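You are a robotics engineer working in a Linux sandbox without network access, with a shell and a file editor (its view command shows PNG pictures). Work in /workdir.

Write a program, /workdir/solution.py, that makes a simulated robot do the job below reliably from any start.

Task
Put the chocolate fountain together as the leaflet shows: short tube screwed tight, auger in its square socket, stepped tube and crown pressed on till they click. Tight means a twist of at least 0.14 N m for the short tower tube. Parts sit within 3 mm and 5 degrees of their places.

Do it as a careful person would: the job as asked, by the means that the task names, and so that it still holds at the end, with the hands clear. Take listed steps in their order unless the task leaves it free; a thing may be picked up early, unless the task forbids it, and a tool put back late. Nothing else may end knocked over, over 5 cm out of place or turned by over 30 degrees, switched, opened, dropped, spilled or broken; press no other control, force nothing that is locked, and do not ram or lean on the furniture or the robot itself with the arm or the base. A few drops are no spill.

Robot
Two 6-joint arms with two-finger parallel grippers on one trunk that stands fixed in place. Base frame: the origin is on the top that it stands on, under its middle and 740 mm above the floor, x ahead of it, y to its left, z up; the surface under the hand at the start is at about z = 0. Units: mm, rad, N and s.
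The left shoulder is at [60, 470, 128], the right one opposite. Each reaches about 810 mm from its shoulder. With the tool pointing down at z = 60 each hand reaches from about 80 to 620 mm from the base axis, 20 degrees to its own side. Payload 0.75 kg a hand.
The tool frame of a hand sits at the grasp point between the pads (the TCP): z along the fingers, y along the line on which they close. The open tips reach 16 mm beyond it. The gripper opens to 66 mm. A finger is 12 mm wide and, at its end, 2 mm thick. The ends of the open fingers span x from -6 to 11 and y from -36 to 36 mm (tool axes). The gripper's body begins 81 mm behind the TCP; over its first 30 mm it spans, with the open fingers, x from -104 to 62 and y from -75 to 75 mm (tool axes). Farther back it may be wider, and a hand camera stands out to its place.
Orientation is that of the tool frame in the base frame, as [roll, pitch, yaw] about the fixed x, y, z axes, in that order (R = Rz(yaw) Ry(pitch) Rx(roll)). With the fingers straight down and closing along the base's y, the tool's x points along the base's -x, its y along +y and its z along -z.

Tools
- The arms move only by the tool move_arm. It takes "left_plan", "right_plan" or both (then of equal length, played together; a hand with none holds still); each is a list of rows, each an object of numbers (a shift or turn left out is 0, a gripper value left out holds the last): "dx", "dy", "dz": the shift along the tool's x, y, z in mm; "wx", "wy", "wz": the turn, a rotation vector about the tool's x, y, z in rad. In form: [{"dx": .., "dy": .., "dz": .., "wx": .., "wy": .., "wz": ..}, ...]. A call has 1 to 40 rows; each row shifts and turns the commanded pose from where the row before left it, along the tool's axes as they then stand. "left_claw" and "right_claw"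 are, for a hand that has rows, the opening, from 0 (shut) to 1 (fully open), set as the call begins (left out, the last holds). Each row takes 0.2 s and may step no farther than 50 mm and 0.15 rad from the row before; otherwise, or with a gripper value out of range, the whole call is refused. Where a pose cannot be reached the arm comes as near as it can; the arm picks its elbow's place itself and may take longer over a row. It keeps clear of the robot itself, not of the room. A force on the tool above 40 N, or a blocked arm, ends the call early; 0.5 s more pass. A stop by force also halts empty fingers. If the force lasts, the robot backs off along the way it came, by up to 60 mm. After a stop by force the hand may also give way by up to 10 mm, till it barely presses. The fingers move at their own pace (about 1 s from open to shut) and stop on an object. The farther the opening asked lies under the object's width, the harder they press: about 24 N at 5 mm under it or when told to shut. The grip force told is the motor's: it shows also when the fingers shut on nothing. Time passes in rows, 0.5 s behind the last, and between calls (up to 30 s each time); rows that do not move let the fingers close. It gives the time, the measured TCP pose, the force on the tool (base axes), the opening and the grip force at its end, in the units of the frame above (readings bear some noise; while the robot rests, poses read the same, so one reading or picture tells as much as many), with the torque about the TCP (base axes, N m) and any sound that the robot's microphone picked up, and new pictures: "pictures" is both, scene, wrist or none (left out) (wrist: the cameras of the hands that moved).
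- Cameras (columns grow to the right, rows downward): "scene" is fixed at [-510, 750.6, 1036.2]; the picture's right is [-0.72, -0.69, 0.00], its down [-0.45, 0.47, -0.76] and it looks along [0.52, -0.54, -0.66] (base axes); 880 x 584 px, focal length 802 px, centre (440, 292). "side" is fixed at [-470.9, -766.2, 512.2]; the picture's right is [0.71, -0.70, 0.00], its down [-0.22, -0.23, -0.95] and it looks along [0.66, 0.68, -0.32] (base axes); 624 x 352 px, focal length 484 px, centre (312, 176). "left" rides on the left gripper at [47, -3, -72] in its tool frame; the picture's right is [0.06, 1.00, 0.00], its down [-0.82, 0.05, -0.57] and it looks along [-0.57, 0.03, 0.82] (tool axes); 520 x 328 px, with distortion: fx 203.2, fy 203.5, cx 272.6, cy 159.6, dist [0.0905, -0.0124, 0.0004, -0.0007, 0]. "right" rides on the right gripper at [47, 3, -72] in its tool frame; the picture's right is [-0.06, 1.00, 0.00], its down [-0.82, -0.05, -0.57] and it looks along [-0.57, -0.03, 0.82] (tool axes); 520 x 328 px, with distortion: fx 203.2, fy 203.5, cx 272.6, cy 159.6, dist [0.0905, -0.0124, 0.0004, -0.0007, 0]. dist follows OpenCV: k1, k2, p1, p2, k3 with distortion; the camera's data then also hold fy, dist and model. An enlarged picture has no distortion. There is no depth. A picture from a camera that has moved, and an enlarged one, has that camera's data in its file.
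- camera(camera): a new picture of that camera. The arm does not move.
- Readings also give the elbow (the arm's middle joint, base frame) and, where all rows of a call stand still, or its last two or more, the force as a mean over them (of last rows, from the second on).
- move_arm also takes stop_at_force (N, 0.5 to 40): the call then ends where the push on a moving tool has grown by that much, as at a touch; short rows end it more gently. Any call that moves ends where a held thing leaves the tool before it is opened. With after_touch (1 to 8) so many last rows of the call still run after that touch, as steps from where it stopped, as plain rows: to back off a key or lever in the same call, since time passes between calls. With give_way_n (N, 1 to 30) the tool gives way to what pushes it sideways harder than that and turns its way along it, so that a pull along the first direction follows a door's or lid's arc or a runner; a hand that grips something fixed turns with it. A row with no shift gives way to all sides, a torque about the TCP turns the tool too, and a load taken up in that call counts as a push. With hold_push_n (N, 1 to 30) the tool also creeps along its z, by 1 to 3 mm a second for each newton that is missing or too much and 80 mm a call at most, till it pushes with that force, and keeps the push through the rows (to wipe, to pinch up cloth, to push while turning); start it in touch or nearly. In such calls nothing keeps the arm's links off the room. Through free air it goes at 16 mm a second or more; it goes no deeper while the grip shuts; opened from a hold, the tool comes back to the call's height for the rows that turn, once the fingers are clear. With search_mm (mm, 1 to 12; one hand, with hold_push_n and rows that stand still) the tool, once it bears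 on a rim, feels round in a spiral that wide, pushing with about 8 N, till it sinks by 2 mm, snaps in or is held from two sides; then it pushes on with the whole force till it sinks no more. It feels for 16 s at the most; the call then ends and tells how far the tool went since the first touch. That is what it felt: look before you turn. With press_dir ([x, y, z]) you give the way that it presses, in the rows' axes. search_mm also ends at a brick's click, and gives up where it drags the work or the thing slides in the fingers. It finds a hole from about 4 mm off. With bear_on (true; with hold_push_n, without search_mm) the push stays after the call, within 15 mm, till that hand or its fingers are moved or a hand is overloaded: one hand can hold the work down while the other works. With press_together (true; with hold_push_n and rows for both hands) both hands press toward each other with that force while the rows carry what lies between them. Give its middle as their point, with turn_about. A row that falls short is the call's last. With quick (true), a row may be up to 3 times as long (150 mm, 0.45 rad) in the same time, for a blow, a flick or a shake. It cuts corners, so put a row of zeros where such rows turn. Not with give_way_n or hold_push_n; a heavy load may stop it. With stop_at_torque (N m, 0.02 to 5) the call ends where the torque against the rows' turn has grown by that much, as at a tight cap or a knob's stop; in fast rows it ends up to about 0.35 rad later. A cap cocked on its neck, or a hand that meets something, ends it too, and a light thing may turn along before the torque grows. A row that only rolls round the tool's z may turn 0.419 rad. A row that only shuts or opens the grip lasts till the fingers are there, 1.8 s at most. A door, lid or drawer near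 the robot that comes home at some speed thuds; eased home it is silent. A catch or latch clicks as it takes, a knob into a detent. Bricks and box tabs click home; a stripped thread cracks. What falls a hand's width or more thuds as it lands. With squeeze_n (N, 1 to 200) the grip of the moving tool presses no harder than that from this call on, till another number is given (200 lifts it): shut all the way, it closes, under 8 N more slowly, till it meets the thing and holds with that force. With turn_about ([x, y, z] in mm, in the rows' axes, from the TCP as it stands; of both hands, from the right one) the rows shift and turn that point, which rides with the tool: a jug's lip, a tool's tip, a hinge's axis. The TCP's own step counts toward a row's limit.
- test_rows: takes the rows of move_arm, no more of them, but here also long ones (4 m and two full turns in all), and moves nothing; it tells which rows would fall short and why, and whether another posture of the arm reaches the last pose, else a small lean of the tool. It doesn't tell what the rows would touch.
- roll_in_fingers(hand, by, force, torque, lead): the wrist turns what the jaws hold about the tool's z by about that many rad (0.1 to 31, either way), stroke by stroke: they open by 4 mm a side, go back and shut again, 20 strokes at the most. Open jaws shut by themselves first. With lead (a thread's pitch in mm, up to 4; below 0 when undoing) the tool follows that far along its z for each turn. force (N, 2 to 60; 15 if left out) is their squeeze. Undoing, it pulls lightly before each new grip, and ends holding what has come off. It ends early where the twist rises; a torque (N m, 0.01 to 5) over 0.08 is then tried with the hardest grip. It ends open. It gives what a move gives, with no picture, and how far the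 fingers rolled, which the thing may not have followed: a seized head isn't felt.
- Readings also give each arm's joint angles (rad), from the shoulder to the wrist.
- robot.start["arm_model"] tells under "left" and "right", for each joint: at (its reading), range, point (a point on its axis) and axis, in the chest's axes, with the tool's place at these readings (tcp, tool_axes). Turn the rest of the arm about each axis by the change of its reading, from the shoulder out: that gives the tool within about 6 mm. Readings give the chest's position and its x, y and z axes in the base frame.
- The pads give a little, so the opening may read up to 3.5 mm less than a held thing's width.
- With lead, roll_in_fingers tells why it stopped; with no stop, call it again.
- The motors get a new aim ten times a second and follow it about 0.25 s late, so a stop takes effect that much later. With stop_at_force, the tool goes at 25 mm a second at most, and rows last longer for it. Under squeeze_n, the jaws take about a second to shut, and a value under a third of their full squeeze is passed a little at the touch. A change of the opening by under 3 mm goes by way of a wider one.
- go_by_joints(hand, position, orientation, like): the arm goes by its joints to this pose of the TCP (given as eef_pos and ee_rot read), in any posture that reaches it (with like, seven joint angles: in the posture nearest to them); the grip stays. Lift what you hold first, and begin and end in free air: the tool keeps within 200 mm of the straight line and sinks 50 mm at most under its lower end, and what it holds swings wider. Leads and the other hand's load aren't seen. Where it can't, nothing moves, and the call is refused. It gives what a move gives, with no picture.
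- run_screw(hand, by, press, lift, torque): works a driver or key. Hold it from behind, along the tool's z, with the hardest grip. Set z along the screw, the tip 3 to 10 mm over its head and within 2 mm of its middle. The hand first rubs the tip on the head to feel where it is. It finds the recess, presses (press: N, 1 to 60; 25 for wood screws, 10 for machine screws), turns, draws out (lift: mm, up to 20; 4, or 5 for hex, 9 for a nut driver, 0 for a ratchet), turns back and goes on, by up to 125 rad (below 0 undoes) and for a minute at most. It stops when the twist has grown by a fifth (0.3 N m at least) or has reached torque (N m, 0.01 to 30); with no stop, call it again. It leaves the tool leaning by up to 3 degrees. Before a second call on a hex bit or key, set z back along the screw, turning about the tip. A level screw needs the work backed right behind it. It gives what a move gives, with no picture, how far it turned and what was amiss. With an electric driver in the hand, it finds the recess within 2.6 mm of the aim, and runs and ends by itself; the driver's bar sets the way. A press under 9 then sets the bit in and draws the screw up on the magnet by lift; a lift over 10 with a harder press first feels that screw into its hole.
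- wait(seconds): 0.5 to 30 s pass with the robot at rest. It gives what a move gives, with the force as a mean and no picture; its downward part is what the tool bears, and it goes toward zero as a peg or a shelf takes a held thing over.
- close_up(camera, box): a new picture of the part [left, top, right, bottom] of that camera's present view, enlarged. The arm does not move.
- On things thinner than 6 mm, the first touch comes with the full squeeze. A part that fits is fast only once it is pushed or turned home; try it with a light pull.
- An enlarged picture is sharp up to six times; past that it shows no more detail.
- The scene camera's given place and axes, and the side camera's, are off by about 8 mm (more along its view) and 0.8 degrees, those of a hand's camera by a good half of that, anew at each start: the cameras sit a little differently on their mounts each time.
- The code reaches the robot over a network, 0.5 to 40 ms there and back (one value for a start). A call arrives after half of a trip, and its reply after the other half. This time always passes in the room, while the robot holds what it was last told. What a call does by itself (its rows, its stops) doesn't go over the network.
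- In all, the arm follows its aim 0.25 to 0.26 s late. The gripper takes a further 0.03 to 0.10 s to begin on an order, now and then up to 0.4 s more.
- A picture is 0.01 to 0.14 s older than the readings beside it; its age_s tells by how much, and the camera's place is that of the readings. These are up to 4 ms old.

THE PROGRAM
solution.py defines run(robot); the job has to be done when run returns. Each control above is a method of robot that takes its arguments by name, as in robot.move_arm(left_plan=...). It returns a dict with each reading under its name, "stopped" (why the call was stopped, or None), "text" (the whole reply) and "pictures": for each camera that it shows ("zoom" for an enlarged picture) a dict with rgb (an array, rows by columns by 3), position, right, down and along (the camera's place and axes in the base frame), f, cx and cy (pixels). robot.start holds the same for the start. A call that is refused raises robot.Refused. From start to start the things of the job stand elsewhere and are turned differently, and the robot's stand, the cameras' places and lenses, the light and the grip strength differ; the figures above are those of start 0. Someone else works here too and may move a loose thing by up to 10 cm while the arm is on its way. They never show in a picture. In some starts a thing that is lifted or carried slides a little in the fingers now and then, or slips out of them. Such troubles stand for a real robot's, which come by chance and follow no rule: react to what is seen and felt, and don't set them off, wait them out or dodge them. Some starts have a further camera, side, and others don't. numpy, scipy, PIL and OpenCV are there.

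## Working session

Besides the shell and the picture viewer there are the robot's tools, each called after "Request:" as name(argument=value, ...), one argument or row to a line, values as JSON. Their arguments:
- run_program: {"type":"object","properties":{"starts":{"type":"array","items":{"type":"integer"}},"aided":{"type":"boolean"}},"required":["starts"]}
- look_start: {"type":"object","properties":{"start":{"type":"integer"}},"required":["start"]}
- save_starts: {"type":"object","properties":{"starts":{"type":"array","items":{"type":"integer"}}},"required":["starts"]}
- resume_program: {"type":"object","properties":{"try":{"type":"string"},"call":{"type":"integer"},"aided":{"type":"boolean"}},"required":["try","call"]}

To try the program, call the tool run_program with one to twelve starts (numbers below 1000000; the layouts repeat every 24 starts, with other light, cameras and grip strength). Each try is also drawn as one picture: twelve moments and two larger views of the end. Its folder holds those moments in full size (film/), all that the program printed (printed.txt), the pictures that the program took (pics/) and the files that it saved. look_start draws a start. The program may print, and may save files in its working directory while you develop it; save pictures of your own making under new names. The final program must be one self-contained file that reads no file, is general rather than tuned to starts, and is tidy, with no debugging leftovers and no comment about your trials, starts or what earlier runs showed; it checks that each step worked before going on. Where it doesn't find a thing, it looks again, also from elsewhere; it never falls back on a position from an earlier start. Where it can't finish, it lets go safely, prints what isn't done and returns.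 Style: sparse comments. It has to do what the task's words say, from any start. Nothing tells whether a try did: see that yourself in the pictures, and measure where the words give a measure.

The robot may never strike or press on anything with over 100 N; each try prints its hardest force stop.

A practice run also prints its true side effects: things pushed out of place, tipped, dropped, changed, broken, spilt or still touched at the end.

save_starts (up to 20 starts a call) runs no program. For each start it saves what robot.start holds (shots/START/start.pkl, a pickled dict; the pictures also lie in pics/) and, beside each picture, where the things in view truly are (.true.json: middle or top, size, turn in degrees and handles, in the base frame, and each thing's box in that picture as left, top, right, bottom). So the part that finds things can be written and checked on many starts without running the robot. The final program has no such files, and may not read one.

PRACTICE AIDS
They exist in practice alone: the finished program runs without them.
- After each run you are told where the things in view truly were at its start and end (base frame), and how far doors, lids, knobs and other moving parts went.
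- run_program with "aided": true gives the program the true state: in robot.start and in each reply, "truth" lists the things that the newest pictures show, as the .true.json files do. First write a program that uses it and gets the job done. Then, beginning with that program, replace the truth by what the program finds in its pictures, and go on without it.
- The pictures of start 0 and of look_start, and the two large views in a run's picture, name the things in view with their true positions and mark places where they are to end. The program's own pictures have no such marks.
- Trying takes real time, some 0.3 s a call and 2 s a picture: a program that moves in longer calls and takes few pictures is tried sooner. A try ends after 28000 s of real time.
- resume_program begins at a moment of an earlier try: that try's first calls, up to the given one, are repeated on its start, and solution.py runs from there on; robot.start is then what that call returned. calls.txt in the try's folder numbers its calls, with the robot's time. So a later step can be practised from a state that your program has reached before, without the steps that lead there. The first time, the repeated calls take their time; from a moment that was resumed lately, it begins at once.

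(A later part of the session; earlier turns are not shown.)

```bash
cd /workdir/runs; for s in 0 1 2 3 4 5 8 9; do echo "== $s"; grep -E "TROUBLE|=====|HAND OVER|SEEK|CHECKPOINT" 026_start$s/log.txt | cut -c1-220; done
```

```text
== 0
CHECKPOINT 86 before short tube
CHECKPOINT 87 take short tube
===== short tube right 43 0.0 True [ 0. -0. -1.]
CHECKPOINT 170 before auger
CHECKPOINT 171 take auger
===== auger right 180 35.00000000000003 True [ 0.4   0.41 -0.82]
TROUBLE Lost('forced') auger: [-714.0, -57.0, -727.0] turn -32.0 tilt 90
CHECKPOINT 184 recover auger
SEEK auger [ 407.5 -410.    35. ] 
SEEK auger [ 240. -170.   35.] 
SEEK auger [ 105. -315.   35.] 
SEEK auger [ 300. -240.   35.] auger: [-877.0, 46.0, -727.0] turn 148.0 tilt 90
SEEK auger [296.53  -1.36 145.07] 
TROUBLE Trouble('the auger is not to be found') 
CHECKPOINT 231 recover auger
SEEK auger [ 405. -410.   35.] 
SEEK auger [ 105. -315.   35.] 
SEEK auger [ 240. -170.   35.] auger: [-877.0, 46.0, -727.0] turn 148.0 tilt 90
SEEK auger [ 300. -240.   35.] 
SEEK auger [296.53  -1.37 145.07] 
TROUBLE Trouble('the auger is not to be found') 
CHECKPOINT 274 recover auger
SEEK auger [ 105. -315.   35.] 
SEEK auger [ 407.5 -407.5   35. ] auger: [-877.0, 46.0, -727.0] turn 148.0 tilt 90
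SEEK auger [ 240. -170.   35.] 
SEEK auger [ 300. -240.   35.] 
SEEK auger [296.48  -1.41 145.07] 
TROUBLE Trouble('the auger is not to be found') 
== 1
CHECKPOINT 92 before short tube
CHECKPOINT 93 take short tube
===== short tube right 43 1.2074182697257333e-06 True [-0.  0. -1.]
TROUBLE Lost('forced') short tube: [215.0, -244.0, 25.0] turn -139.0 tilt 90 base: [300.0, 0.0, 52.0] turn -90.0 tilt 0
CHECKPOINT 107 recover short tube
SEEK short tube [ 282.5 -365.    35. ] short tube: [215.0, -244.0, 25.0] turn -139.0 tilt 90
CHECKPOINT 141 take short tube
TROUBLE Trouble('no grip takes the short tube to the tower') short tube: [215.0, -244.0, 25.0] turn -139.0 tilt 90
CHECKPOINT 142 recover short tube
CHECKPOINT 143 take short tube
TROUBLE Trouble('no grip takes the short tube to the tower') short tube: [215.0, -244.0, 25.0] turn -139.0 tilt 90
CHECKPOINT 144 recover short tube
CHECKPOINT 145 take short tube
TROUBLE Trouble('no grip takes the short tube to the tower') short tube: [215.0, -244.0, 25.0] turn -139.0 tilt 90
== 2
CHECKPOINT 86 before short tube
CHECKPOINT 87 take short tube
===== short tube right 43 0.0 True [-0.  0. -1.]
CHECKPOINT 174 before auger
CHECKPOINT 175 take auger
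===== auger right 180 25.000000000000004 True [ 0.1   0.41 -0.91]
TROUBLE Lost('forced') auger: [-96.0, -257.0, 12.0] turn -176.0 tilt 90 base: [300.0, -50.0, 52.0] turn -90.0 tilt 0
CHECKPOINT 190 recover auger
SEEK auger [ 475.  -232.5   35. ] auger: [-96.0, -257.0, 12.0] turn -176.0 tilt 90
SEEK auger [ 312.5 -470.    35. ] auger: [-96.0, -257.0, 12.0] turn -176.0 tilt 90
SEEK auger [ -97.5 -202.5   35. ] auger: [-96.0, -257.0, 12.0] turn -176.0 tilt 90
CHECKPOINT 239 take auger
===== auger right 90 90.0 False [ 0. -0. -1.]
HAND OVER [ 1.14  0.61  0.89  0.15  1.08 -2.3 ] 45.0 49.98914583884033
TROUBLE Trouble('the auger does not go onto the base') auger: [300.0, -51.0, 187.0] turn -148.0 tilt 1 base: [300.0, -50.0, 52.0] turn -90.0 tilt 0
CHECKPOINT 379 recover auger
TROUBLE Trouble('the auger does not go onto the base') auger: [301.0, -50.0, 187.0] turn -145.0 tilt 0 base: [300.0, -50.0, 52.0] turn -90.0 tilt 0
CHECKPOINT 493 recover auger
TROUBLE Trouble('the auger does not go onto the base') auger: [299.0, -50.0, 188.0] turn -144.0 tilt 0 base: [300.0, -50.0, 52.0] turn -90.0 tilt 0
== 3
CHECKPOINT 85 before short tube
CHECKPOINT 86 take short tube
===== short tube right 43 25.000000000000004 True [-0.42  0.07 -0.91]
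TROUBLE Lost('forced') short tube: [512.0, -411.0, -710.0] turn 147.0 tilt 102 base: [300.0, 50.0, 52.0] turn -90.0 tilt 0
CHECKPOINT 101 recover short tube
SEEK short tube [ 172.5 -172.5   35. ] short tube: [647.0, -594.0, -715.0] turn 163.0 tilt 90
SEEK short tube [ 732.5 -457.5   35. ] short tube: [647.0, -594.0, -715.0] turn 163.0 tilt 90
SEEK short tube [ 730. -275.   35.] short tube: [647.0, -594.0, -715.0] turn 163.0 tilt 90
SEEK short tube [ 300. -240.   35.] short tube: [647.0, -594.0, -715.0] turn 163.0 tilt 90
SEEK short tube [297.16  49.84 145.11] short tube: [647.0, -594.0, -715.0] turn 163.0 tilt 90
TROUBLE Trouble('the short tube is not to be found') short tube: [647.0, -594.0, -715.0] turn 163.0 tilt 90
CHECKPOINT 152 recover short tube
SEEK short tube [ 172.5 -172.5   35. ] 
SEEK short tube [ 195. -405.   35.] 
SEEK short tube [ 732.5 -455.    35. ] 
SEEK short tube [ 300. -240.   35.] 
SEEK short tube [297.16  49.84 145.11] 
TROUBLE Trouble('the short tube is not to be found') short tube: [647.0, -594.0, -715.0] turn 163.0 tilt 90
CHECKPOINT 211 recover short tube
SEEK short tube [ 175. -175.   35.] short tube: [647.0, -594.0, -715.0] turn 163.0 tilt 90
SEEK short tube [ 462.5 -257.5   35. ] short tube: [647.0, -594.0, -715.0] turn 163.0 tilt 90
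SEEK short tube [ 732.5 -457.5   35. ] short tube: [647.0, -594.0, -715.0] turn 163.0 tilt 90
SEEK short tube [ 300. -240.   35.] short tube: [647.0, -594.0, -715.0] turn 163.0 tilt 90
SEEK short tube [297.16  49.84 145.11] short tube: [647.0, -594.0, -715.0] turn 163.0 tilt 90
TROUBLE Trouble('the short tube is not to be found') short tube: [647.0, -594.0, -715.0] turn 163.0 tilt 90
== 4
CHECKPOINT 90 before short tube
CHECKPOINT 91 take short tube
===== short tube right 43 0.0 True [ 0.  0. -1.]
CHECKPOINT 179 before auger
CHECKPOINT 180 take auger
===== auger left 180 45.0 True [ 0.05 -0.71 -0.71]
TROUBLE Lost('forced') auger: [92.0, -123.0, 28.0] turn -143.0 tilt 104 base: [300.0, 0.0, 52.0] turn -90.0 tilt 0
CHECKPOINT 197 recover auger
SEEK auger [  75. -105.   35.] auger: [92.0, -123.0, 28.0] turn -143.0 tilt 104
CHECKPOINT 240 take auger
===== auger right 90 105.00000000000001 False [ 0.16  0.23 -0.96]
HAND OVER [ 1.39  0.15  1.39  0.05  1.51 -0.86] 45.0 23.516460502815498
CHECKPOINT 299 before large tier
CHECKPOINT 300 take large tier
===== large tier left 36 58.00000000000001 True [ 0.76  0.38 -0.53]
CHECKPOINT 338 before stepped tube
CHECKPOINT 339 take stepped tube
===== stepped tube left 55 35.0 True [ 0.33  0.47 -0.82]
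CHECKPOINT 390 before middle tier
CHECKPOINT 391 take middle tier
===== middle tier right 32 40.00000000000001 True [ 0.56 -0.31 -0.77]
CHECKPOINT 432 before small tier
CHECKPOINT 433 take small tier
===== small tier right 28 25.000000000000004 True [ 0.11 -0.41 -0.91]
TROUBLE Moved('small tier') small tier: [294.0, -403.0, 17.0] turn -143.0 tilt 0 base: [300.0, 0.0, 52.0] turn -90.0 tilt 0
CHECKPOINT 438 recover small tier
CHECKPOINT 447 take small tier
===== small tier right 28 25.000000000000004 True [ 0.11 -0.41 -0.91]
TROUBLE Lost('forced') small tier: [288.0, -414.0, 17.0] turn -69.0 tilt 0 base: [300.0, 0.0, 52.0] turn -90.0 tilt 0
CHECKPOINT 460 recover small tier
SEEK small tier [ 280. -405.   35.] small tier: [288.0, -414.0, 17.0] turn -69.0 tilt 0
CHECKPOINT 494 take small tier
===== small tier right 28 25.000000000000004 True [ 0.06 -0.42 -0.91]
CHECKPOINT 531 before crown
CHECKPOINT 532 take crown
===== crown left 26 25.000000000000004 True [-0.42 -0.07 -0.91]
TROUBLE Lost('forced') crown: [273.0, 216.0, 16.0] turn 70.0 tilt 180 base: [300.0, 0.0, 52.0] turn -90.0 tilt 0
CHECKPOINT 546 recover crown
SEEK crown [280.  212.5  35. ] crown: [271.0, 217.0, 16.0] turn 70.0 tilt 180
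SEEK crown [365.  612.5  35. ] crown: [271.0, 217.0, 16.0] turn 70.0 tilt 180
SEEK crown [525. 625.  35.] crown: [271.0, 217.0, 16.0] turn 70.0 tilt 180
SEEK crown [300. 240.  35.] crown: [271.0, 217.0, 16.0] turn 70.0 tilt 180
CHECKPOINT 604 take crown
===== crown left 26 105.00000000000001 False [ 0.72  0.02 -0.7 ]
TROUBLE Moved('crown') crown: [271.0, 217.0, 16.0] turn 70.0 tilt 180 base: [300.0, 0.0, 52.0] turn -90.0 tilt 0
CHECKPOINT 608 recover crown
SEEK crown [282.5 210.   35. ] crown: [271.0, 217.0, 16.0] turn 70.0 tilt 180
SEEK crown [367.5 612.5  35. ] crown: [271.0, 217.0, 16.0] turn 70.0 tilt 180
SEEK crown [527.5 625.   35. ] crown: [271.0, 217.0, 16.0] turn 70.0 tilt 180
SEEK crown [387.78 211.88  35.  ] crown: [271.0, 217.0, 16.0] turn 70.0 tilt 180
CHECKPOINT 657 take crown
===== crown left 26 105.00000000000001 False [ 0.15  0.04 -0.99]
TROUBLE Moved('crown') crown: [271.0, 217.0, 16.0] turn 70.0 tilt 180 base: [300.0, 0.0, 52.0] turn -90.0 tilt 0
CHECKPOINT 661 recover crown
SEEK crown [285.  217.5  35. ] crown: [271.0, 217.0, 16.0] turn 70.0 tilt 180
CHECKPOINT 690 take crown
===== crown left 7 165.0 False [-0.26 -0.02 -0.97]
HAND OVER [ 0.99  0.67  0.81  1.19  0.76 -0.61] 25.000000000000004 18.103313005835997
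== 5
CHECKPOINT 90 before short tube
CHECKPOINT 91 take short tube
===== short tube right 43 0.0 True [-0.  0. -1.]
TROUBLE Lost('forced') short tube: [298.0, -152.0, 25.0] turn -97.0 tilt 90 base: [300.0, 0.0, 52.0] turn -90.0 tilt 0
CHECKPOINT 107 recover short tube
SEEK short tube [ 287.5 -145.    35. ] short tube: [298.0, -152.0, 25.0] turn -97.0 tilt 90
CHECKPOINT 141 take short tube
===== short tube right 12 150.0 False [ 0.87 -0.02 -0.49]
HAND OVER [ 0.8   0.67  1.32  1.71  1.14 -0.32] 25.000000000000004 24.35993242424343
CHECKPOINT 238 before auger
CHECKPOINT 239 take auger
===== auger right 180 35.00000000000002 True [ 0.32  0.47 -0.82]
TROUBLE Lost('forced') auger: [236.0, -327.0, 13.0] turn -24.0 tilt 90 base: [300.0, 0.0, 52.0] turn -90.0 tilt 0
CHECKPOINT 253 recover auger
SEEK auger [ 227.5 -362.5   35. ] auger: [236.0, -327.0, 13.0] turn -24.0 tilt 90
CHECKPOINT 290 take auger
===== auger right 90 90.0 False [-0.09  0.04 -0.99]
HAND OVER [ 0.52  0.28  1.3   0.78  1.67 -0.88] 59.99999999999999 51.01683533223792
CHECKPOINT 347 before large tier
CHECKPOINT 348 take large tier
===== large tier left 36 58.00000000000001 True [-0.5  -0.69 -0.53]
TROUBLE Lost('forced') large tier: [296.0, 294.0, 21.0] turn 17.0 tilt 180 base: [300.0, 0.0, 52.0] turn -90.0 tilt 0
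CHECKPOINT 363 recover large tier
SEEK large tier [322.5 292.5  35. ] large tier: [294.0, 303.0, 21.0] turn 19.0 tilt 180
CHECKPOINT 396 take large tier
===== large tier left 0 136.80873932248844 False [-0.21 -0.65 -0.73]
HAND OVER [ 1.13 -0.04  1.53  0.06  0.51 -1.8 ] 58.00000000000001 19.953931513116736
CHECKPOINT 453 before stepped tube
CHECKPOINT 454 take stepped tube
===== stepped tube right 55 35.0 True [ 0.28  0.5  -0.82]
CHECKPOINT 501 before middle tier
CHECKPOINT 502 take middle tier
===== middle tier right 32 40.00000000000001 True [ 0.57 -0.31 -0.77]
CHECKPOINT 544 before small tier
CHECKPOINT 545 take small tier
===== small tier right 28 25.000000000000004 True [ 0.01 -0.42 -0.91]
CHECKPOINT 582 before crown
CHECKPOINT 583 take crown
===== crown left 26 25.000000000000078 True [-0.42 -0.08 -0.91]
== 8
CHECKPOINT 87 before short tube
CHECKPOINT 88 take short tube
===== short tube left 43 25.000000000000004 True [ 0.11 -0.41 -0.91]
TROUBLE Lost('forced') short tube: [263.0, -187.0, 25.0] turn 100.0 tilt 90 base: [300.0, 50.0, 52.0] turn -90.0 tilt 0
CHECKPOINT 103 recover short tube
SEEK short tube [ 245. -190.   35.] short tube: [263.0, -187.0, 25.0] turn 100.0 tilt 90
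CHECKPOINT 138 take short tube
===== short tube right 43 105.00000000000001 False [ 0.26  0.02 -0.96]
HAND OVER [ 0.74  0.12  1.75  1.34  0.81 -1.5 ] 8.537736462515939e-07 11.40728532782845
CHECKPOINT 230 before auger
CHECKPOINT 231 take auger
===== auger right 180 45.00000000000001 True [ 0.25  0.66 -0.71]
CHECKPOINT 285 before large tier
CHECKPOINT 286 take large tier
===== large tier left 36 58.00000000000001 True [ 0.42  0.74 -0.53]
TROUBLE Lost('forced') large tier: [340.0, 384.0, 21.0] turn 100.0 tilt 0 base: [300.0, 50.0, 52.0] turn -90.0 tilt 0
CHECKPOINT 301 recover large tier
SEEK large tier [332.5 385.   35. ] large tier: [340.0, 384.0, 21.0] turn 100.0 tilt 0
CHECKPOINT 336 take large tier
===== large tier left 36 58.00000000000001 True [ 0.22  0.82 -0.53]
CHECKPOINT 373 before stepped tube
CHECKPOINT 374 take stepped tube
===== stepped tube left 55 35.0 True [-0.28  0.5  -0.82]
TROUBLE Hidden('the stepped tube does not show in the hand') stepped tube: [209.0, 528.0, 84.0] turn -45.0 tilt 2
CHECKPOINT 386 recover stepped tube
TROUBLE Lost('a part has left the left hand') stepped tube: [219.0, 412.0, 21.0] turn 157.0 tilt 94 base: [300.0, 50.0, 52.0] turn -90.0 tilt 0
CHECKPOINT 388 recover stepped tube
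SEEK stepped tube [240. 450.  35.] stepped tube: [222.0, 410.0, 21.0] turn 158.0 tilt 94
CHECKPOINT 421 take stepped tube
===== stepped tube left 23 105.00000000000001 False [-0.18 -0.14 -0.97]
HAND OVER [ 0.9   0.02  1.73  0.32  1.59 -2.22] 45.0 10.454652688854196
TROUBLE Lost('forced') stepped tube: [108.0, 296.0, 21.0] turn 28.0 tilt 94 base: [300.0, 50.0, 52.0] turn -90.0 tilt 0
CHECKPOINT 447 recover stepped tube
SEEK stepped tube [ 355.  -187.5   35. ] stepped tube: [108.0, 296.0, 21.0] turn 28.0 tilt 94
SEEK stepped tube [ 212.5 -580.    35. ] stepped tube: [108.0, 296.0, 21.0] turn 28.0 tilt 94
SEEK stepped tube [ 242.5 -407.5   35. ] stepped tube: [108.0, 296.0, 21.0] turn 28.0 tilt 94
SEEK stepped tube [ 300. -240.   35.] stepped tube: [108.0, 296.0, 21.0] turn 28.0 tilt 94
SEEK stepped tube [304.49  48.6  145.27] stepped tube: [108.0, 296.0, 21.0] turn 28.0 tilt 94
TROUBLE Trouble('the stepped tube is not to be found') stepped tube: [108.0, 296.0, 21.0] turn 28.0 tilt 94
CHECKPOINT 528 recover stepped tube
SEEK stepped tube [ 355. -190.   35.] stepped tube: [108.0, 296.0, 21.0] turn 28.0 tilt 94
SEEK stepped tube [ 245. -405.   35.] stepped tube: [108.0, 296.0, 21.0] turn 28.0 tilt 94
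SEEK stepped tube [ 215. -580.   35.] stepped tube: [108.0, 296.0, 21.0] turn 28.0 tilt 94
SEEK stepped tube [ 300. -240.   35.] stepped tube: [108.0, 296.0, 21.0] turn 28.0 tilt 94
SEEK stepped tube [304.49  48.6  145.27] stepped tube: [108.0, 296.0, 21.0] turn 28.0 tilt 94
TROUBLE Trouble('the stepped tube is not to be found') stepped tube: [108.0, 296.0, 21.0] turn 28.0 tilt 94
CHECKPOINT 605 recover stepped tube
SEEK stepped tube [ 355. -190.   35.] stepped tube: [108.0, 296.0, 21.0] turn 28.0 tilt 94
SEEK stepped tube [ 245. -405.   35.] stepped tube: [108.0, 296.0, 21.0] turn 28.0 tilt 94
SEEK stepped tube [ 212.5 -580.    35. ] stepped tube: [108.0, 296.0, 21.0] turn 28.0 tilt 94
SEEK stepped tube [ 300. -240.   35.] stepped tube: [108.0, 296.0, 21.0] turn 28.0 tilt 94
SEEK stepped tube [304.49  48.6  145.27] stepped tube: [108.0, 296.0, 21.0] turn 28.0 tilt 94
TROUBLE Trouble('the stepped tube is not to be found') stepped tube: [108.0, 296.0, 21.0] turn 28.0 tilt 94
== 9
CHECKPOINT 86 before short tube
CHECKPOINT 87 take short tube
===== short tube right 43 0.0 True [-0. -0. -1.]
TROUBLE Lost('forced') short tube: [249.0, -333.0, 25.0] turn -10.0 tilt 90 base: [300.0, -50.0, 52.0] turn -90.0 tilt 0
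CHECKPOINT 101 recover short tube
SEEK short tube [ 252.5 -320.    35. ] short tube: [249.0, -333.0, 25.0] turn -10.0 tilt 90
CHECKPOINT 137 take short tube
===== short tube right 12 105.00000000000001 False [ 0.11 -0.29 -0.95]
HAND OVER [0.87 0.03 1.82 0.85 0.76 1.53] 40.00000000000001 12.956788154164794
CHECKPOINT 268 before auger
CHECKPOINT 269 take auger
===== auger right 180 25.000000000000018 True [ 0.32  0.27 -0.91]
TROUBLE Moved('auger') auger: [116.0, -338.0, 100.0] turn -112.0 tilt 7 base: [300.0, -50.0, 52.0] turn -90.0 tilt 0
CHECKPOINT 273 recover auger
CHECKPOINT 283 take auger
===== auger right 180 25.000000000000004 True [-0.16  0.37 -0.91]
TROUBLE Lost('forced') auger: [141.0, -260.0, 13.0] turn 104.0 tilt 90 base: [300.0, -50.0, 52.0] turn -90.0 tilt 0
CHECKPOINT 296 recover auger
SEEK auger [ 150. -265.   35.] auger: [141.0, -260.0, 13.0] turn 104.0 tilt 90
CHECKPOINT 335 take auger
===== auger right 180 59.99999999999999 True [ 0.48  0.14 -0.87]
TROUBLE Askew('the auger does not sit right') auger: [300.0, -50.0, 174.0] turn 5.0 tilt 0 base: [300.0, -50.0, 52.0] turn -90.0 tilt 0
CHECKPOINT 462 recover auger
CHECKPOINT 473 before large tier
CHECKPOINT 474 take large tier
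===== large tier left 36 58.00000000000001 True [-0.65 -0.55 -0.53]
TROUBLE Lost('a part has left the left hand') large tier: [315.0, 215.0, 21.0] turn 83.0 tilt 0 base: [300.0, -50.0, 52.0] turn -90.0 tilt 0
CHECKPOINT 484 recover large tier
SEEK large tier [295. 220.  35.] large tier: [315.0, 215.0, 21.0] turn 83.0 tilt 0
CHECKPOINT 517 take large tier
===== large tier left 36 58.00000000000001 True [-0.58 -0.62 -0.53]
CHECKPOINT 557 before stepped tube
CHECKPOINT 558 take stepped tube
===== stepped tube right 55 35.00000000000002 True [-0.05  0.57 -0.82]
CHECKPOINT 601 before middle tier
CHECKPOINT 602 take middle tier
===== middle tier right 32 40.00000000000001 True [ 0.38 -0.52 -0.77]
TROUBLE Lost('a part has left the right hand') middle tier: [464.0, -236.0, 19.0] turn -89.0 tilt 0 base: [300.0, -50.0, 52.0] turn -90.0 tilt 0
CHECKPOINT 617 recover middle tier
SEEK middle tier [ 457.5 -235.    35. ] middle tier: [464.0, -236.0, 19.0] turn -89.0 tilt 0
CHECKPOINT 650 take middle tier
===== middle tier right 32 40.00000000000001 True [ 0.49 -0.42 -0.77]
CHECKPOINT 689 before small tier
CHECKPOINT 690 take small tier
===== small tier right 28 25.000000000000004 True [ 0.15 -0.4  -0.91]
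TROUBLE Lost('the small tier is not in the hand') small tier: [305.0, -366.0, 17.0] turn 63.0 tilt 0 base: [300.0, -50.0, 52.0] turn -90.0 tilt 0
CHECKPOINT 700 recover small tier
SEEK small tier [ 302.5 -365.    35. ] small tier: [305.0, -366.0, 17.0] turn 63.0 tilt 0
CHECKPOINT 734 take small tier
===== small tier right 28 25.000000000000004 True [ 0.19 -0.38 -0.9 ]
CHECKPOINT 770 before crown
CHECKPOINT 771 take crown
===== crown left 26 35.0 True [ 0.3   0.49 -0.82]
TROUBLE Lost('forced') crown: [-158.0, 1414.0, -715.0] turn -79.0 tilt 75
CHECKPOINT 785 recover crown
TROUBLE Trouble('the left arm does not reach [300. 240.  19.]') crown: [-178.0, 1286.0, -715.0] turn 56.0 tilt 75 base: [300.0, -50.0, 52.0] turn -90.0 tilt 0
CHECKPOINT 787 recover crown
TROUBLE Hidden('the crown does not show in the hand') crown: [-214.0, 1452.0, -715.0] turn -20.0 tilt 75 base: [300.0, -50.0, 52.0] turn -90.0 tilt 0
CHECKPOINT 794 recover crown
TROUBLE Trouble('the left arm does not reach [300. 240.  19.]') crown: [-214.0, 1452.0, -715.0] turn -20.0 tilt 75 base: [300.0, -50.0, 52.0] turn -90.0 tilt 0
CHECKPOINT 798 recover crown
TROUBLE Hidden('the crown does not show in the hand') crown: [-214.0, 1452.0, -715.0] turn -20.0 tilt 75 base: [300.0, -50.0, 52.0] turn -90.0 tilt 0
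CHECKPOINT 805 recover crown
TROUBLE Trouble('the left arm does not reach [300. 240.  19.]') crown: [-214.0, 1452.0, -715.0] turn -20.0 tilt 75 base: [300.0, -50.0, 52.0] turn -90.0 tilt 0
```

```bash
cd /workdir/runs; awk '/CHECKPOINT 374/,/CHECKPOINT 388/' 026_start8/log.txt | cut -c1-260; echo; awk '/CHECKPOINT 269/,/CHECKPOINT 283/' 026_start9/log.txt | cut -c1-260; ls 026_start8/fits | awk -F_ '$1>=374 && $1<=388'
```

```text
CHECKPOINT 374 take stepped tube
===== stepped tube left 55 35.0 True [-0.28  0.5  -0.82]
  m375 t=728 right 13 -> [ 279.  -472.2  378.7] err [-1.3 -2.1  0.4] rot 0.9 F [-0.3  1.5 -6.6] w 65.8 
    > 376 move_arm {'left_claw': 1.0}  w 65.9 65.8
  m376 t=732 left 19 -> [220.4 522.5 154.3] err [-0.4 -2.7 -1.6] rot 1.8 F [ 6.2 -1.3  2.1] w 65.9 
  look 377 left stepped tube d=204 q=0.73 n=335 moved [-2.06  1.03 -0.36] 0.5deg chi 5 | true [210.0, 529.0, 56.0] tilt 0 off [ 9.9 -0.8  0.2]
  m378 t=734 left 1 -> [221.3 526.  142.2] err [-0.   0.3 -2. ] rot 0.6 F [1.7 0.4 3. ] w 65.9 
  m379 t=736 left 5 -> [221.1 525.5  69.8] err [-0.2 -0.1 -0.3] rot 0.4 F [0.6 1.  3.6] w 65.9 
  m380 t=737 left 1 -> [221.2 525.8  63.5] err [-0.2  0.2 -0.6] rot 0.3 F [1.7 0.2 4.1] w 65.9 
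  look 381 left stepped tube d=123 q=0.64 n=221 moved [-0.48  0.39 -0.22] 0.1deg chi 5 | true [210.0, 529.0, 56.0] tilt 0 off [10.1 -0.6  0.3]
    > 382 move_arm {'left_claw': 0.0}  w 39.0 65.8
  m383 t=742 left 7 -> [220.5 524.9 155. ] err [-0.3 -1.3 -0.5] rot 0.8 F [ 0.5  0.2 -5.6] w 33.0 
  look 384 left stepped tube* d=122 q=0.15 n=193 moved [-0.16  1.75  0.05] 0.1deg REJECTED | true [209.0, 528.0, 84.0] tilt 2 off [10.9 -1.  63.9]
  look 385 left stepped tube* d=122 q=0.31 n=236 moved [  8.02 -20.82   3.29] 2.3deg REJECTED | true [209.0, 528.0, 84.0] tilt 2 off [10.9 -1.  63.9]
  look right stepped tube: not in view
TROUBLE Hidden('the stepped tube does not show in the hand') stepped tube: [209.0, 528.0, 84.0] turn -45.0 tilt 2
CHECKPOINT 386 recover stepped tube
    > 387 move_arm {} stopped in row 8 (left hand): the held thing left the tool; the commanded pose is now the measured one w 0.0 65.8
TROUBLE Lost('a part has left the left hand') stepped tube: [219.0, 412.0, 21.0] turn 157.0 tilt 94 base: [300.0, 50.0, 52.0] turn -90.0 tilt 0
CHECKPOINT 388 recover stepped tube

CHECKPOINT 269 take auger
===== auger right 180 25.000000000000018 True [ 0.32  0.27 -0.91]
    > 270 move_arm {'right_claw': 0.6287878787878788}  w 65.8 42.0
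  m270 t=488 right 10 -> [ 126.4 -335.2  242.6] err [-1.8 -1.9  2.2] rot 1.4 F [4.8 2.2 5.9] w 42.0 
  look 271 right auger d=285 q=0.05 n=263 moved [-0.1   0.34  0.22] 0.1deg REJECTED | true [116.0, -338.0, 100.0] tilt 7 off [13.3  5.   0.5]
  look 272 right auger d=285 q=0.08 n=211 moved [18.38 -0.56  0.43] 0.7deg REJECTED | true [116.0, -338.0, 100.0] tilt 7 off [13.3  5.   0.5]
TROUBLE Moved('auger') auger: [116.0, -338.0, 100.0] turn -112.0 tilt 7 base: [300.0, -50.0, 52.0] turn -90.0 tilt 0
CHECKPOINT 273 recover auger
  m276 t=493 right 8 -> [ 279.5 -469.5  374.4] err [-0.8  0.4 -3.7] rot 0.5 F [-4.2  1.1 -8.2] w 42.0 
  m277 t=502 right 13 -> [ 121.4 -434.1  279.2] err [-0.1  0.1  2.6] rot 1.2 F [2.  3.1 4.1] w 42.0 
  look 278 right stand d=373 q=0.57 n=159 moved [ 1.64 -8.63 -7.17] 0.3deg chi 4 | true [126.0, -334.0, 11.0] tilt 0 off [-5.9 -1.6 -0.6]
  look 279 right auger d=364 q=0.21 n=370 moved [ 1.2  -4.4  -3.29] 4.9deg of [0.19, 0.21, 0.21, 0.21] REJECTED | true [116.0, -338.0, 100.0] tilt 7 off [4.  2.4 0.4]
  m280 t=509 right 15 -> [  13.9 -310.3  275.3] err [-0.6 -0.5 -1.4] rot 0.8 F [ 4.8 -2.6 -5.6] w 42.0 
  look 281 right stand d=370 q=0.46 n=216 moved [ 1.1  -1.09 -0.25] 0.6deg chi 6 | true [126.0, -334.0, 11.0] tilt 0 off [-5.9 -1.1 -0.7]
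  look 282 right auger d=366 q=0.49 n=371 moved [0.64 1.11 0.54] 6.8deg of [0.31, 0.23, 0.49, 0.46] chi 0 | true [116.0, -338.0, 100.0] tilt 7 off [-5.3 -1.1 -0.1]
CHECKPOINT 283 take auger
377_left_steppedtube.jpg
381_left_steppedtube.jpg
384_left_steppedtube.jpg
385_left_steppedtube.jpg
```

```bash
cd /workdir/runs; awk '/CHECKPOINT 190/,/CHECKPOINT 379/' 026_start2/log.txt | cut -c1-250 | grep -v "^  m" | head -120; cat ../dev/mont.py
```

```text
CHECKPOINT 190 recover auger
    > 192 move_arm {'stop_at_force': 10}  w 66.1 66.1
    > 193 move_arm {'right_claw': 0.6287878787878788}  w 66.1 42.2
  look 196 right stand d=373 q=0.47 n=248 moved [-0.17 -1.05  0.57] 0.2deg chi 2 | true [159.0, -254.0, 11.0] tilt 0 off [-1.2  2.2 -0.7]
  look 197 right auger d=369 q=0.07 n=391 moved [ 1.33 -0.4   0.06] 1.0deg of [0.07, 0.07, 0.06, 0.07] REJECTED | true [-96.0, -257.0, 12.0] tilt 90 off [253.9   5.4  88.3]
SEEK auger [ 475.  -232.5   35. ] auger: [-96.0, -257.0, 12.0] turn -176.0 tilt 90
SEEK auger [ 312.5 -470.    35. ] auger: [-96.0, -257.0, 12.0] turn -176.0 tilt 90
SEEK auger [ -97.5 -202.5   35. ] auger: [-96.0, -257.0, 12.0] turn -176.0 tilt 90
   hyp [ -98. -252.   13.] 90 [(141, 0.69), (108, 0.65)]
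   hyp [ -98. -258.   13.] 91 [(141, 0.68), (110, 0.65)]
   hyp [ -97. -262.   13.] 89 [(137, 0.67), (96, 0.61)]
   hyp [ -98. -249.   13.] 90 [(135, 0.67), (105, 0.63)]
   hyp [ -98. -246.   15.] 90 [(133, 0.64), (101, 0.59)]
   hyp [ -98. -256.   13.] 91 [(150, 0.7), (111, 0.65)]
   hyp [ -97. -258.   14.] 89 [(147, 0.7), (108, 0.64)]
   hyp [ -98. -252.   13.] 89 [(141, 0.68), (105, 0.64)]
   hyp [ -99. -242.   14.] 91 [(134, 0.65), (100, 0.61)]
   hyp [-100. -225.   14.] 89 [(131, 0.63), (90, 0.54)]
   hyp [ -98. -256.   14.] 90 [(178, 0.67), (178, 0.68)]
   hyp [ -98. -258.   14.] 90 [(177, 0.68), (182, 0.69)]
   hyp [ -98. -262.   14.] 90 [(165, 0.63), (162, 0.64)]
   hyp [ -99. -242.   14.] 90 [(161, 0.65), (165, 0.62)]
   hyp [ -97. -271.   14.] 90 [(161, 0.62), (157, 0.64)]
   hyp [ -98. -256.   14.] 91 [(179, 0.68), (178, 0.68)]
   hyp [ -98. -258.   14.] 89 [(185, 0.68), (174, 0.67)]
   hyp [ -99. -251.   14.] 89 [(172, 0.67), (170, 0.65)]
   hyp [ -97. -265.   14.] 89 [(178, 0.66), (167, 0.66)]
   hyp [ -99. -242.   14.] 91 [(162, 0.65), (164, 0.62)]
CHECKPOINT 239 take auger
===== auger right 90 90.0 False [ 0. -0. -1.]
    > 240 move_arm {'right_claw': 0.8484848484848485}  w 66.1 55.9
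  look 241 right auger d=187 q=0.61 n=495 moved [ 0.61 -0.16  0.08] 0.2deg chi 0 | true [-96.0, -257.0, 12.0] tilt 90 off [-2.1 -1.7  2.2]
  look 245 right auger d=160 q=0.57 n=496 moved [ 0.06  0.27 -0.12] 0.1deg chi 0 | true [-96.0, -257.0, 12.0] tilt 90 off [-2.3 -1.6  2.3]
    > 246 move_arm {'right_claw': 0.0}  w 66.1 23.2
  look 248 right auger* d=160 q=0.53 n=499 moved [-0.24 -0.32 -0.06] 0.3deg chi 0 | true [-95.0, -260.0, 61.0] tilt 90 off [-1.7 -1.4  1.7]
HAND OVER [ 1.14  0.61  0.89  0.15  1.08 -2.3 ] 45.0 49.98914583884033
  look 251 right auger* d=160 q=0.50 n=500 moved [-0.02  0.02  0.14] 0.0deg chi 0 | true [297.0, 120.0, 183.0] tilt 76 off [0.7 3.3 0.4]
    > 252 move_arm {'left_claw': 0.6287878787878788}  w 42.2 23.2
  look 253 left auger* d=278 q=0.49 n=268 moved [-0.28 -0.91 -1.21] 0.3deg chi 0 | true [298.0, 120.0, 184.0] tilt 76 off [-1.1  4.1  0.3]
  look 260 left auger* d=227 q=0.50 n=277 moved [-0.43 -0.18  0.66] 0.3deg chi 0 | true [298.0, 121.0, 184.0] tilt 76 off [-0.7  3.   0.4]
    > 261 move_arm {'left_claw': 0.0}  w 9.9 23.2
    > 262 move_arm {'right_claw': 0.8484848484848485}  w 9.9 56.2
  look 264 left auger* d=228 q=0.51 n=251 moved [-0.04 -0.02 -0.07] 0.1deg chi 0 | true [298.0, 120.0, 184.0] tilt 76 off [-0.8  3.5  0.8]
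  look 268 right base d=289 q=0.70 n=331 moved [ 0.22 -0.02  0.06] 0.0deg chi 0 | true [300.0, -50.0, 52.0] tilt 0 off [-2.5  2.8 -0. ]
  look 269 right base d=290 q=0.67 n=108 moved [ 0.12  1.23 -0.59] 0.1deg of [0.67, 0.67, 0.08, 0.67] chi 2 | true [300.0, -50.0, 52.0] tilt 0 off [-2.7  2.8  0.1]
  look 270 right base d=289 q=0.70 n=381 moved [ 0.12 -0.03  0.74] 0.0deg chi 2 | true [300.0, -50.0, 52.0] tilt 0 off [-2.7  2.8 -0. ]
  look 272 right base d=305 q=0.78 n=468 moved [-1.48  0.82  0.45] 0.2deg chi 0 | true [300.0, -50.0, 52.0] tilt 0 off [-1.4  2.4  0. ]
  look 274 left auger* d=228 q=0.50 n=249 moved [-1.5   0.01 -0.69] 0.6deg chi 0 | true [302.0, -49.0, 256.0] tilt 1 off [-2.3  3.1  2.7]
  look 275 right base d=305 q=0.79 n=467 moved [0.18 0.2  0.12] 0.1deg chi 0 | true [300.0, -50.0, 52.0] tilt 0 off [-1.6  2.7  0.1]
  look 277 left auger* d=227 q=0.50 n=247 moved [0.   0.03 0.14] 0.1deg chi 0 | true [301.0, -49.0, 252.0] tilt 0 off [-0.8  2.3  2.8]
  look 278 right auger* d=230 q=0.51 n=458 moved [-0.37  0.52  0.37] 0.4deg chi 1 | true [301.0, -49.0, 252.0] tilt 0 off [-0.6  2.6  3.2]
  look 279 right short tube d=258 q=0.65 n=728 moved [-1.04 -0.76  0.12] 0.2deg chi 7 | true [300.0, -50.0, 116.0] tilt 0 off [-1.6  2.8 -0. ]
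  look left short tube: not in view
gate Gate(part='short tube', high=75, low=0, tight=False) 0 [ 0.24 -0.73  7.26] -> [  0.07  -1.78 -10.28]
  look 285 left auger* d=227 q=0.49 n=247 moved [-0.01 -0.2  -0.19] 0.2deg chi 0 | true [298.0, -51.0, 194.0] tilt 0 off [-0.7  3.   2.6]
  look 286 right auger* d=247 q=0.55 n=417 moved [0.07 0.47 0.01] 0.1deg chi 0 | true [298.0, -51.0, 194.0] tilt 0 off [-0.8  3.2  3.1]
  look 287 right base d=305 q=0.78 n=465 moved [-0.06  0.94  0.33] 0.1deg chi 34 | true [300.0, -50.0, 52.0] tilt 0 off [-1.1  2.9 -0. ]
  look left base: not in view
  look 294 left auger* d=227 q=0.49 n=250 moved [ 1.13 -1.19 -6.42] 2.2deg chi 0 | true [300.0, -51.0, 187.0] tilt 0 off [-0.9  3.2  2.5]
gate Gate(part='base', high=94, low=0, tight=True) 0 [-0.14  0.53  3.68] -> [-0.65  0.64  0.05]
  look 296 left auger* d=225 q=0.48 n=254 moved [ 0.15 -0.06 -0.64] 0.2deg chi 0 | true [301.0, -51.0, 191.0] tilt 0 off [-1.1  3.1  2.5]
  look 297 right auger* d=250 q=0.55 n=421 moved [-0.98  0.37 -0.17] 0.4deg chi 1 | true [301.0, -51.0, 191.0] tilt 0 off [-0.7  3.   2.8]
  look 298 right base d=306 q=0.77 n=465 moved [ 0.29 -0.27 -0.67] 0.1deg chi 11 | true [300.0, -50.0, 52.0] tilt 0 off [-1.5  2.7 -0.1]
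  look left base: not in view
  look 306 left auger* d=224 q=0.48 n=257 moved [ 1.14 -0.41 -4.8 ] 1.6deg chi 0 | true [299.0, -51.0, 187.0] tilt 1 off [-1.   2.8  3.1]
gate Gate(part='base', high=94, low=0, tight=True) 1 [-0.16  0.12  1.77] -> [0.01 0.15 0.68]
  look 308 right base d=306 q=0.77 n=466 moved [ 0.04  0.08 -0.48] 0.1deg chi 0 | true [300.0, -50.0, 52.0] tilt 0 off [-1.7  2.4 -0. ]
  look 309 left auger* d=222 q=0.47 n=257 moved [ 0.48  0.16 -0.5 ] 0.2deg chi 0 | true [298.0, -50.0, 192.0] tilt 0 off [-1.3  3.3  2. ]
  look 310 right auger* d=250 q=0.55 n=420 moved [-0.57  1.05 -0.55] 0.3deg chi 2 | true [298.0, -50.0, 192.0] tilt 1 off [-1.2  3.2  2.9]
  look 311 right base d=306 q=0.77 n=465 moved [ 0.03 -0.   -0.08] 0.0deg chi 0 | true [300.0, -50.0, 52.0] tilt 0 off [-1.8  2.3 -0. ]
  look left base: not in view
  look 318 left auger* d=222 q=0.49 n=261 moved [-0.28 -0.94 -6.82] 2.4deg chi 0 | true [300.0, -50.0, 187.0] tilt 0 off [-1.2  2.2  3.4]
gate Gate(part='base', high=94, low=0, tight=True) 2 [-0.19  0.41  2.44] -> [0.33 0.81 0.93]
  look 320 right base d=306 q=0.78 n=465 moved [0.02 0.01 0.05] 0.0deg chi 0 | true [300.0, -50.0, 52.0] tilt 0 off [-1.8  2.4 -0. ]
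  look 321 left auger* d=219 q=0.47 n=262 moved [-0.06  0.03 -0.15] 0.0deg chi 0 | true [300.0, -50.0, 190.0] tilt 0 off [-2.1  3.4  1.9]
  look 322 right auger* d=252 q=0.57 n=423 moved [-1.22  0.71 -0.4 ] 0.5deg chi 4 | true [300.0, -49.0, 190.0] tilt 0 off [-1.7  2.2  2.5]
  look 323 right base d=306 q=0.78 n=465 moved [-0.   -0.04 -0.01] 0.0deg chi 0 | true [300.0, -50.0, 52.0] tilt 0 off [-1.8  2.4 -0. ]
  look left base: not in view
  look 331 left auger* d=219 q=0.46 n=254 moved [-1.16 -0.66 -9.63] 3.2deg chi 0 | true [301.0, -52.0, 187.0] tilt 1 off [-0.5  2.7  3.8]
gate Gate(part='base', high=94, low=0, tight=True) 3 [0.28 0.31 2.23] -> [0.75 0.7  1.33]
  look 333 right base d=306 q=0.78 n=467 moved [-0.03  0.04  0.16] 0.0deg chi 0 | true [300.0, -50.0, 52.0] tilt 0 off [-1.7  2.5 -0. ]
  look 334 left auger* d=215 q=0.47 n=258 moved [ 0.    0.05 -0.37] 0.1deg chi 0 | true [300.0, -51.0, 189.0] tilt 0 off [-0.8  2.4  4.1]
  look 335 right auger* d=250 q=0.58 n=420 moved [ 0.29 -0.75  0.05] 0.1deg chi 3 | true [300.0, -51.0, 189.0] tilt 0 off [-1.1  2.5  3.5]
  look 336 right base d=306 q=0.79 n=467 moved [-0.03  0.03 -0.03] 0.0deg chi 0 | true [300.0, -50.0, 52.0] tilt 0 off [-1.7  2.6 -0. ]
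  look left base: not in view
  look 342 left auger* d=215 q=0.48 n=243 moved [-0.42  0.46 -6.24] 2.0deg chi 0 | true [301.0, -51.0, 187.0] tilt 1 off [-0.8  3.6  3.5]
gate Gate(part='base', high=94, low=0, tight=True) 4 [0.19 0.5  1.59] -> [0.6  1.19 1.06]
  look 344 right base d=306 q=0.78 n=467 moved [-0.29  0.02  0.02] 0.0deg chi 0 | true [300.0, -50.0, 52.0] tilt 0 off [-1.4  2.4 -0. ]
  look 345 left auger* d=212 q=0.48 n=243 moved [0.22 0.01 0.14] 0.1deg chi 0 | true [300.0, -49.0, 190.0] tilt 0 off [-0.7  2.7  4.1]
  look 346 right auger* d=251 q=0.56 n=420 moved [-0.19 -0.73 -0.26] 0.1deg chi 1 | true [300.0, -49.0, 191.0] tilt 0 off [-0.8  2.4  2.5]
  look 347 right base d=306 q=0.78 n=467 moved [-0.03 -0.03 -0.05] 0.0deg chi 0 | true [300.0, -50.0, 52.0] tilt 0 off [-1.4  2.4 -0. ]
  look left base: not in view
  look 350 left auger* d=213 q=0.48 n=239 moved [ 0.47  0.77 -6.86] 2.2deg chi 0 | true [300.0, -51.0, 187.0] tilt 0 off [-0.7  3.4  3.7]
gate Gate(part='base', high=94, low=0, tight=True) 5 [ 0.19 -0.53  4.39] -> [0.38 1.2  1.27]
  look 352 right base d=306 q=0.78 n=467 moved [ 0.04 -0.1   0.05] 0.0deg chi 0 | true [300.0, -50.0, 52.0] tilt 0 off [-1.4  2.4 -0. ]
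  look 353 left auger* d=209 q=0.47 n=238 moved [ 0.11 -0.01 -0.2 ] 0.1deg chi 0 | true [299.0, -50.0, 190.0] tilt 0 off [-1.1  2.7  2.9]
  look 354 right auger* d=251 q=0.57 n=419 moved [-0.87 -0.32 -0.05] 0.2deg chi 2 | true [299.0, -50.0, 190.0] tilt 0 off [-0.8  2.3  2.6]
  look 355 right base d=306 q=0.78 n=467 moved [-0.04 -0.03  0.02] 0.0deg chi 0 | true [300.0, -50.0, 52.0] tilt 0 off [-1.4  2.4 -0. ]
  look left base: not in view
  look 364 left auger* d=209 q=0.49 n=236 moved [ 1.22  0.7  -4.93] 1.6deg chi 0 | true [299.0, -50.0, 187.0] tilt 1 off [-0.7  3.   3.4]
gate Gate(part='base', high=94, low=0, tight=True) 6 [-0.01  0.54  1.19] -> [0.22 1.2  0.97]
  look 366 right base d=306 q=0.78 n=467 moved [0.06 0.13 0.03] 0.0deg chi 0 | true [300.0, -50.0, 52.0] tilt 0 off [-1.4  2.6 -0. ]
  look 367 left auger* d=207 q=0.49 n=233 moved [0.28 0.02 0.13] 0.1deg chi 0 | true [298.0, -51.0, 192.0] tilt 1 off [-0.4  3.6  3.1]
  look 368 right auger* d=250 q=0.55 n=418 moved [-0.59 -0.1  -0.47] 0.1deg chi 2 | true [298.0, -51.0, 192.0] tilt 1 off [-0.2  3.2  2.9]
  look 369 right base d=306 q=0.78 n=467 moved [-0.04  0.07 -0.14] 0.0deg chi 0 | true [300.0, -50.0, 52.0] tilt 0 off [-1.4  2.5  0. ]
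  look left base: not in view
  look 378 left auger* d=207 q=0.49 n=232 moved [ 0.71  0.86 -6.2 ] 1.9deg chi 0 | true [300.0, -51.0, 187.0] tilt 1 off [-1.3  3.3  2.9]
gate Gate(part='base', high=94, low=0, tight=True) 7 [ 0.31 -0.14  2.12] -> [0.14 1.52 0.45]
TROUBLE Trouble('the auger does not go onto the base') auger: [300.0, -51.0, 187.0] turn -148.0 tilt 1 base: [300.0, -50.0, 52.0] turn -90.0 tilt 0
CHECKPOINT 379 recover auger
import sys, cv2, numpy as np
def mont(ims, out, cols=3, w=440, h=None, labels=None):
    h=h or int(w*ims[0].shape[0]/ims[0].shape[1])
    T=[]
    for i,im in enumerate(ims):
        s=min(w/im.shape[1],h/im.shape[0]); t=np.zeros((h,w,3),np.uint8)
        r=cv2.resize(im,None,fx=s,fy=s,interpolation=cv2.INTER_AREA if s<1 else cv2.INTER_CUBIC)[:h,:w]; t[:r.shape[0],:r.shape[1]]=r
        if labels: cv2.putText(t,str(labels[i]),(3,14),0,0.45,(0,255,255),1)
        T.append(t)
    while len(T)%cols: T.append(np.zeros_like(T[0]))
    cv2.imwrite(out,np.vstack([np.hstack(T[i:i+cols]) for i in range(0,len(T),cols)]))
if __name__=='__main__':
    out,cols,w=sys.argv[1],int(sys.argv[2]),int(sys.argv[3])
    mont([cv2.imread(f) for f in sys.argv[4:]],out,cols,w,labels=[f.split('/')[-1][:-4] for f in sys.argv[4:]])
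```

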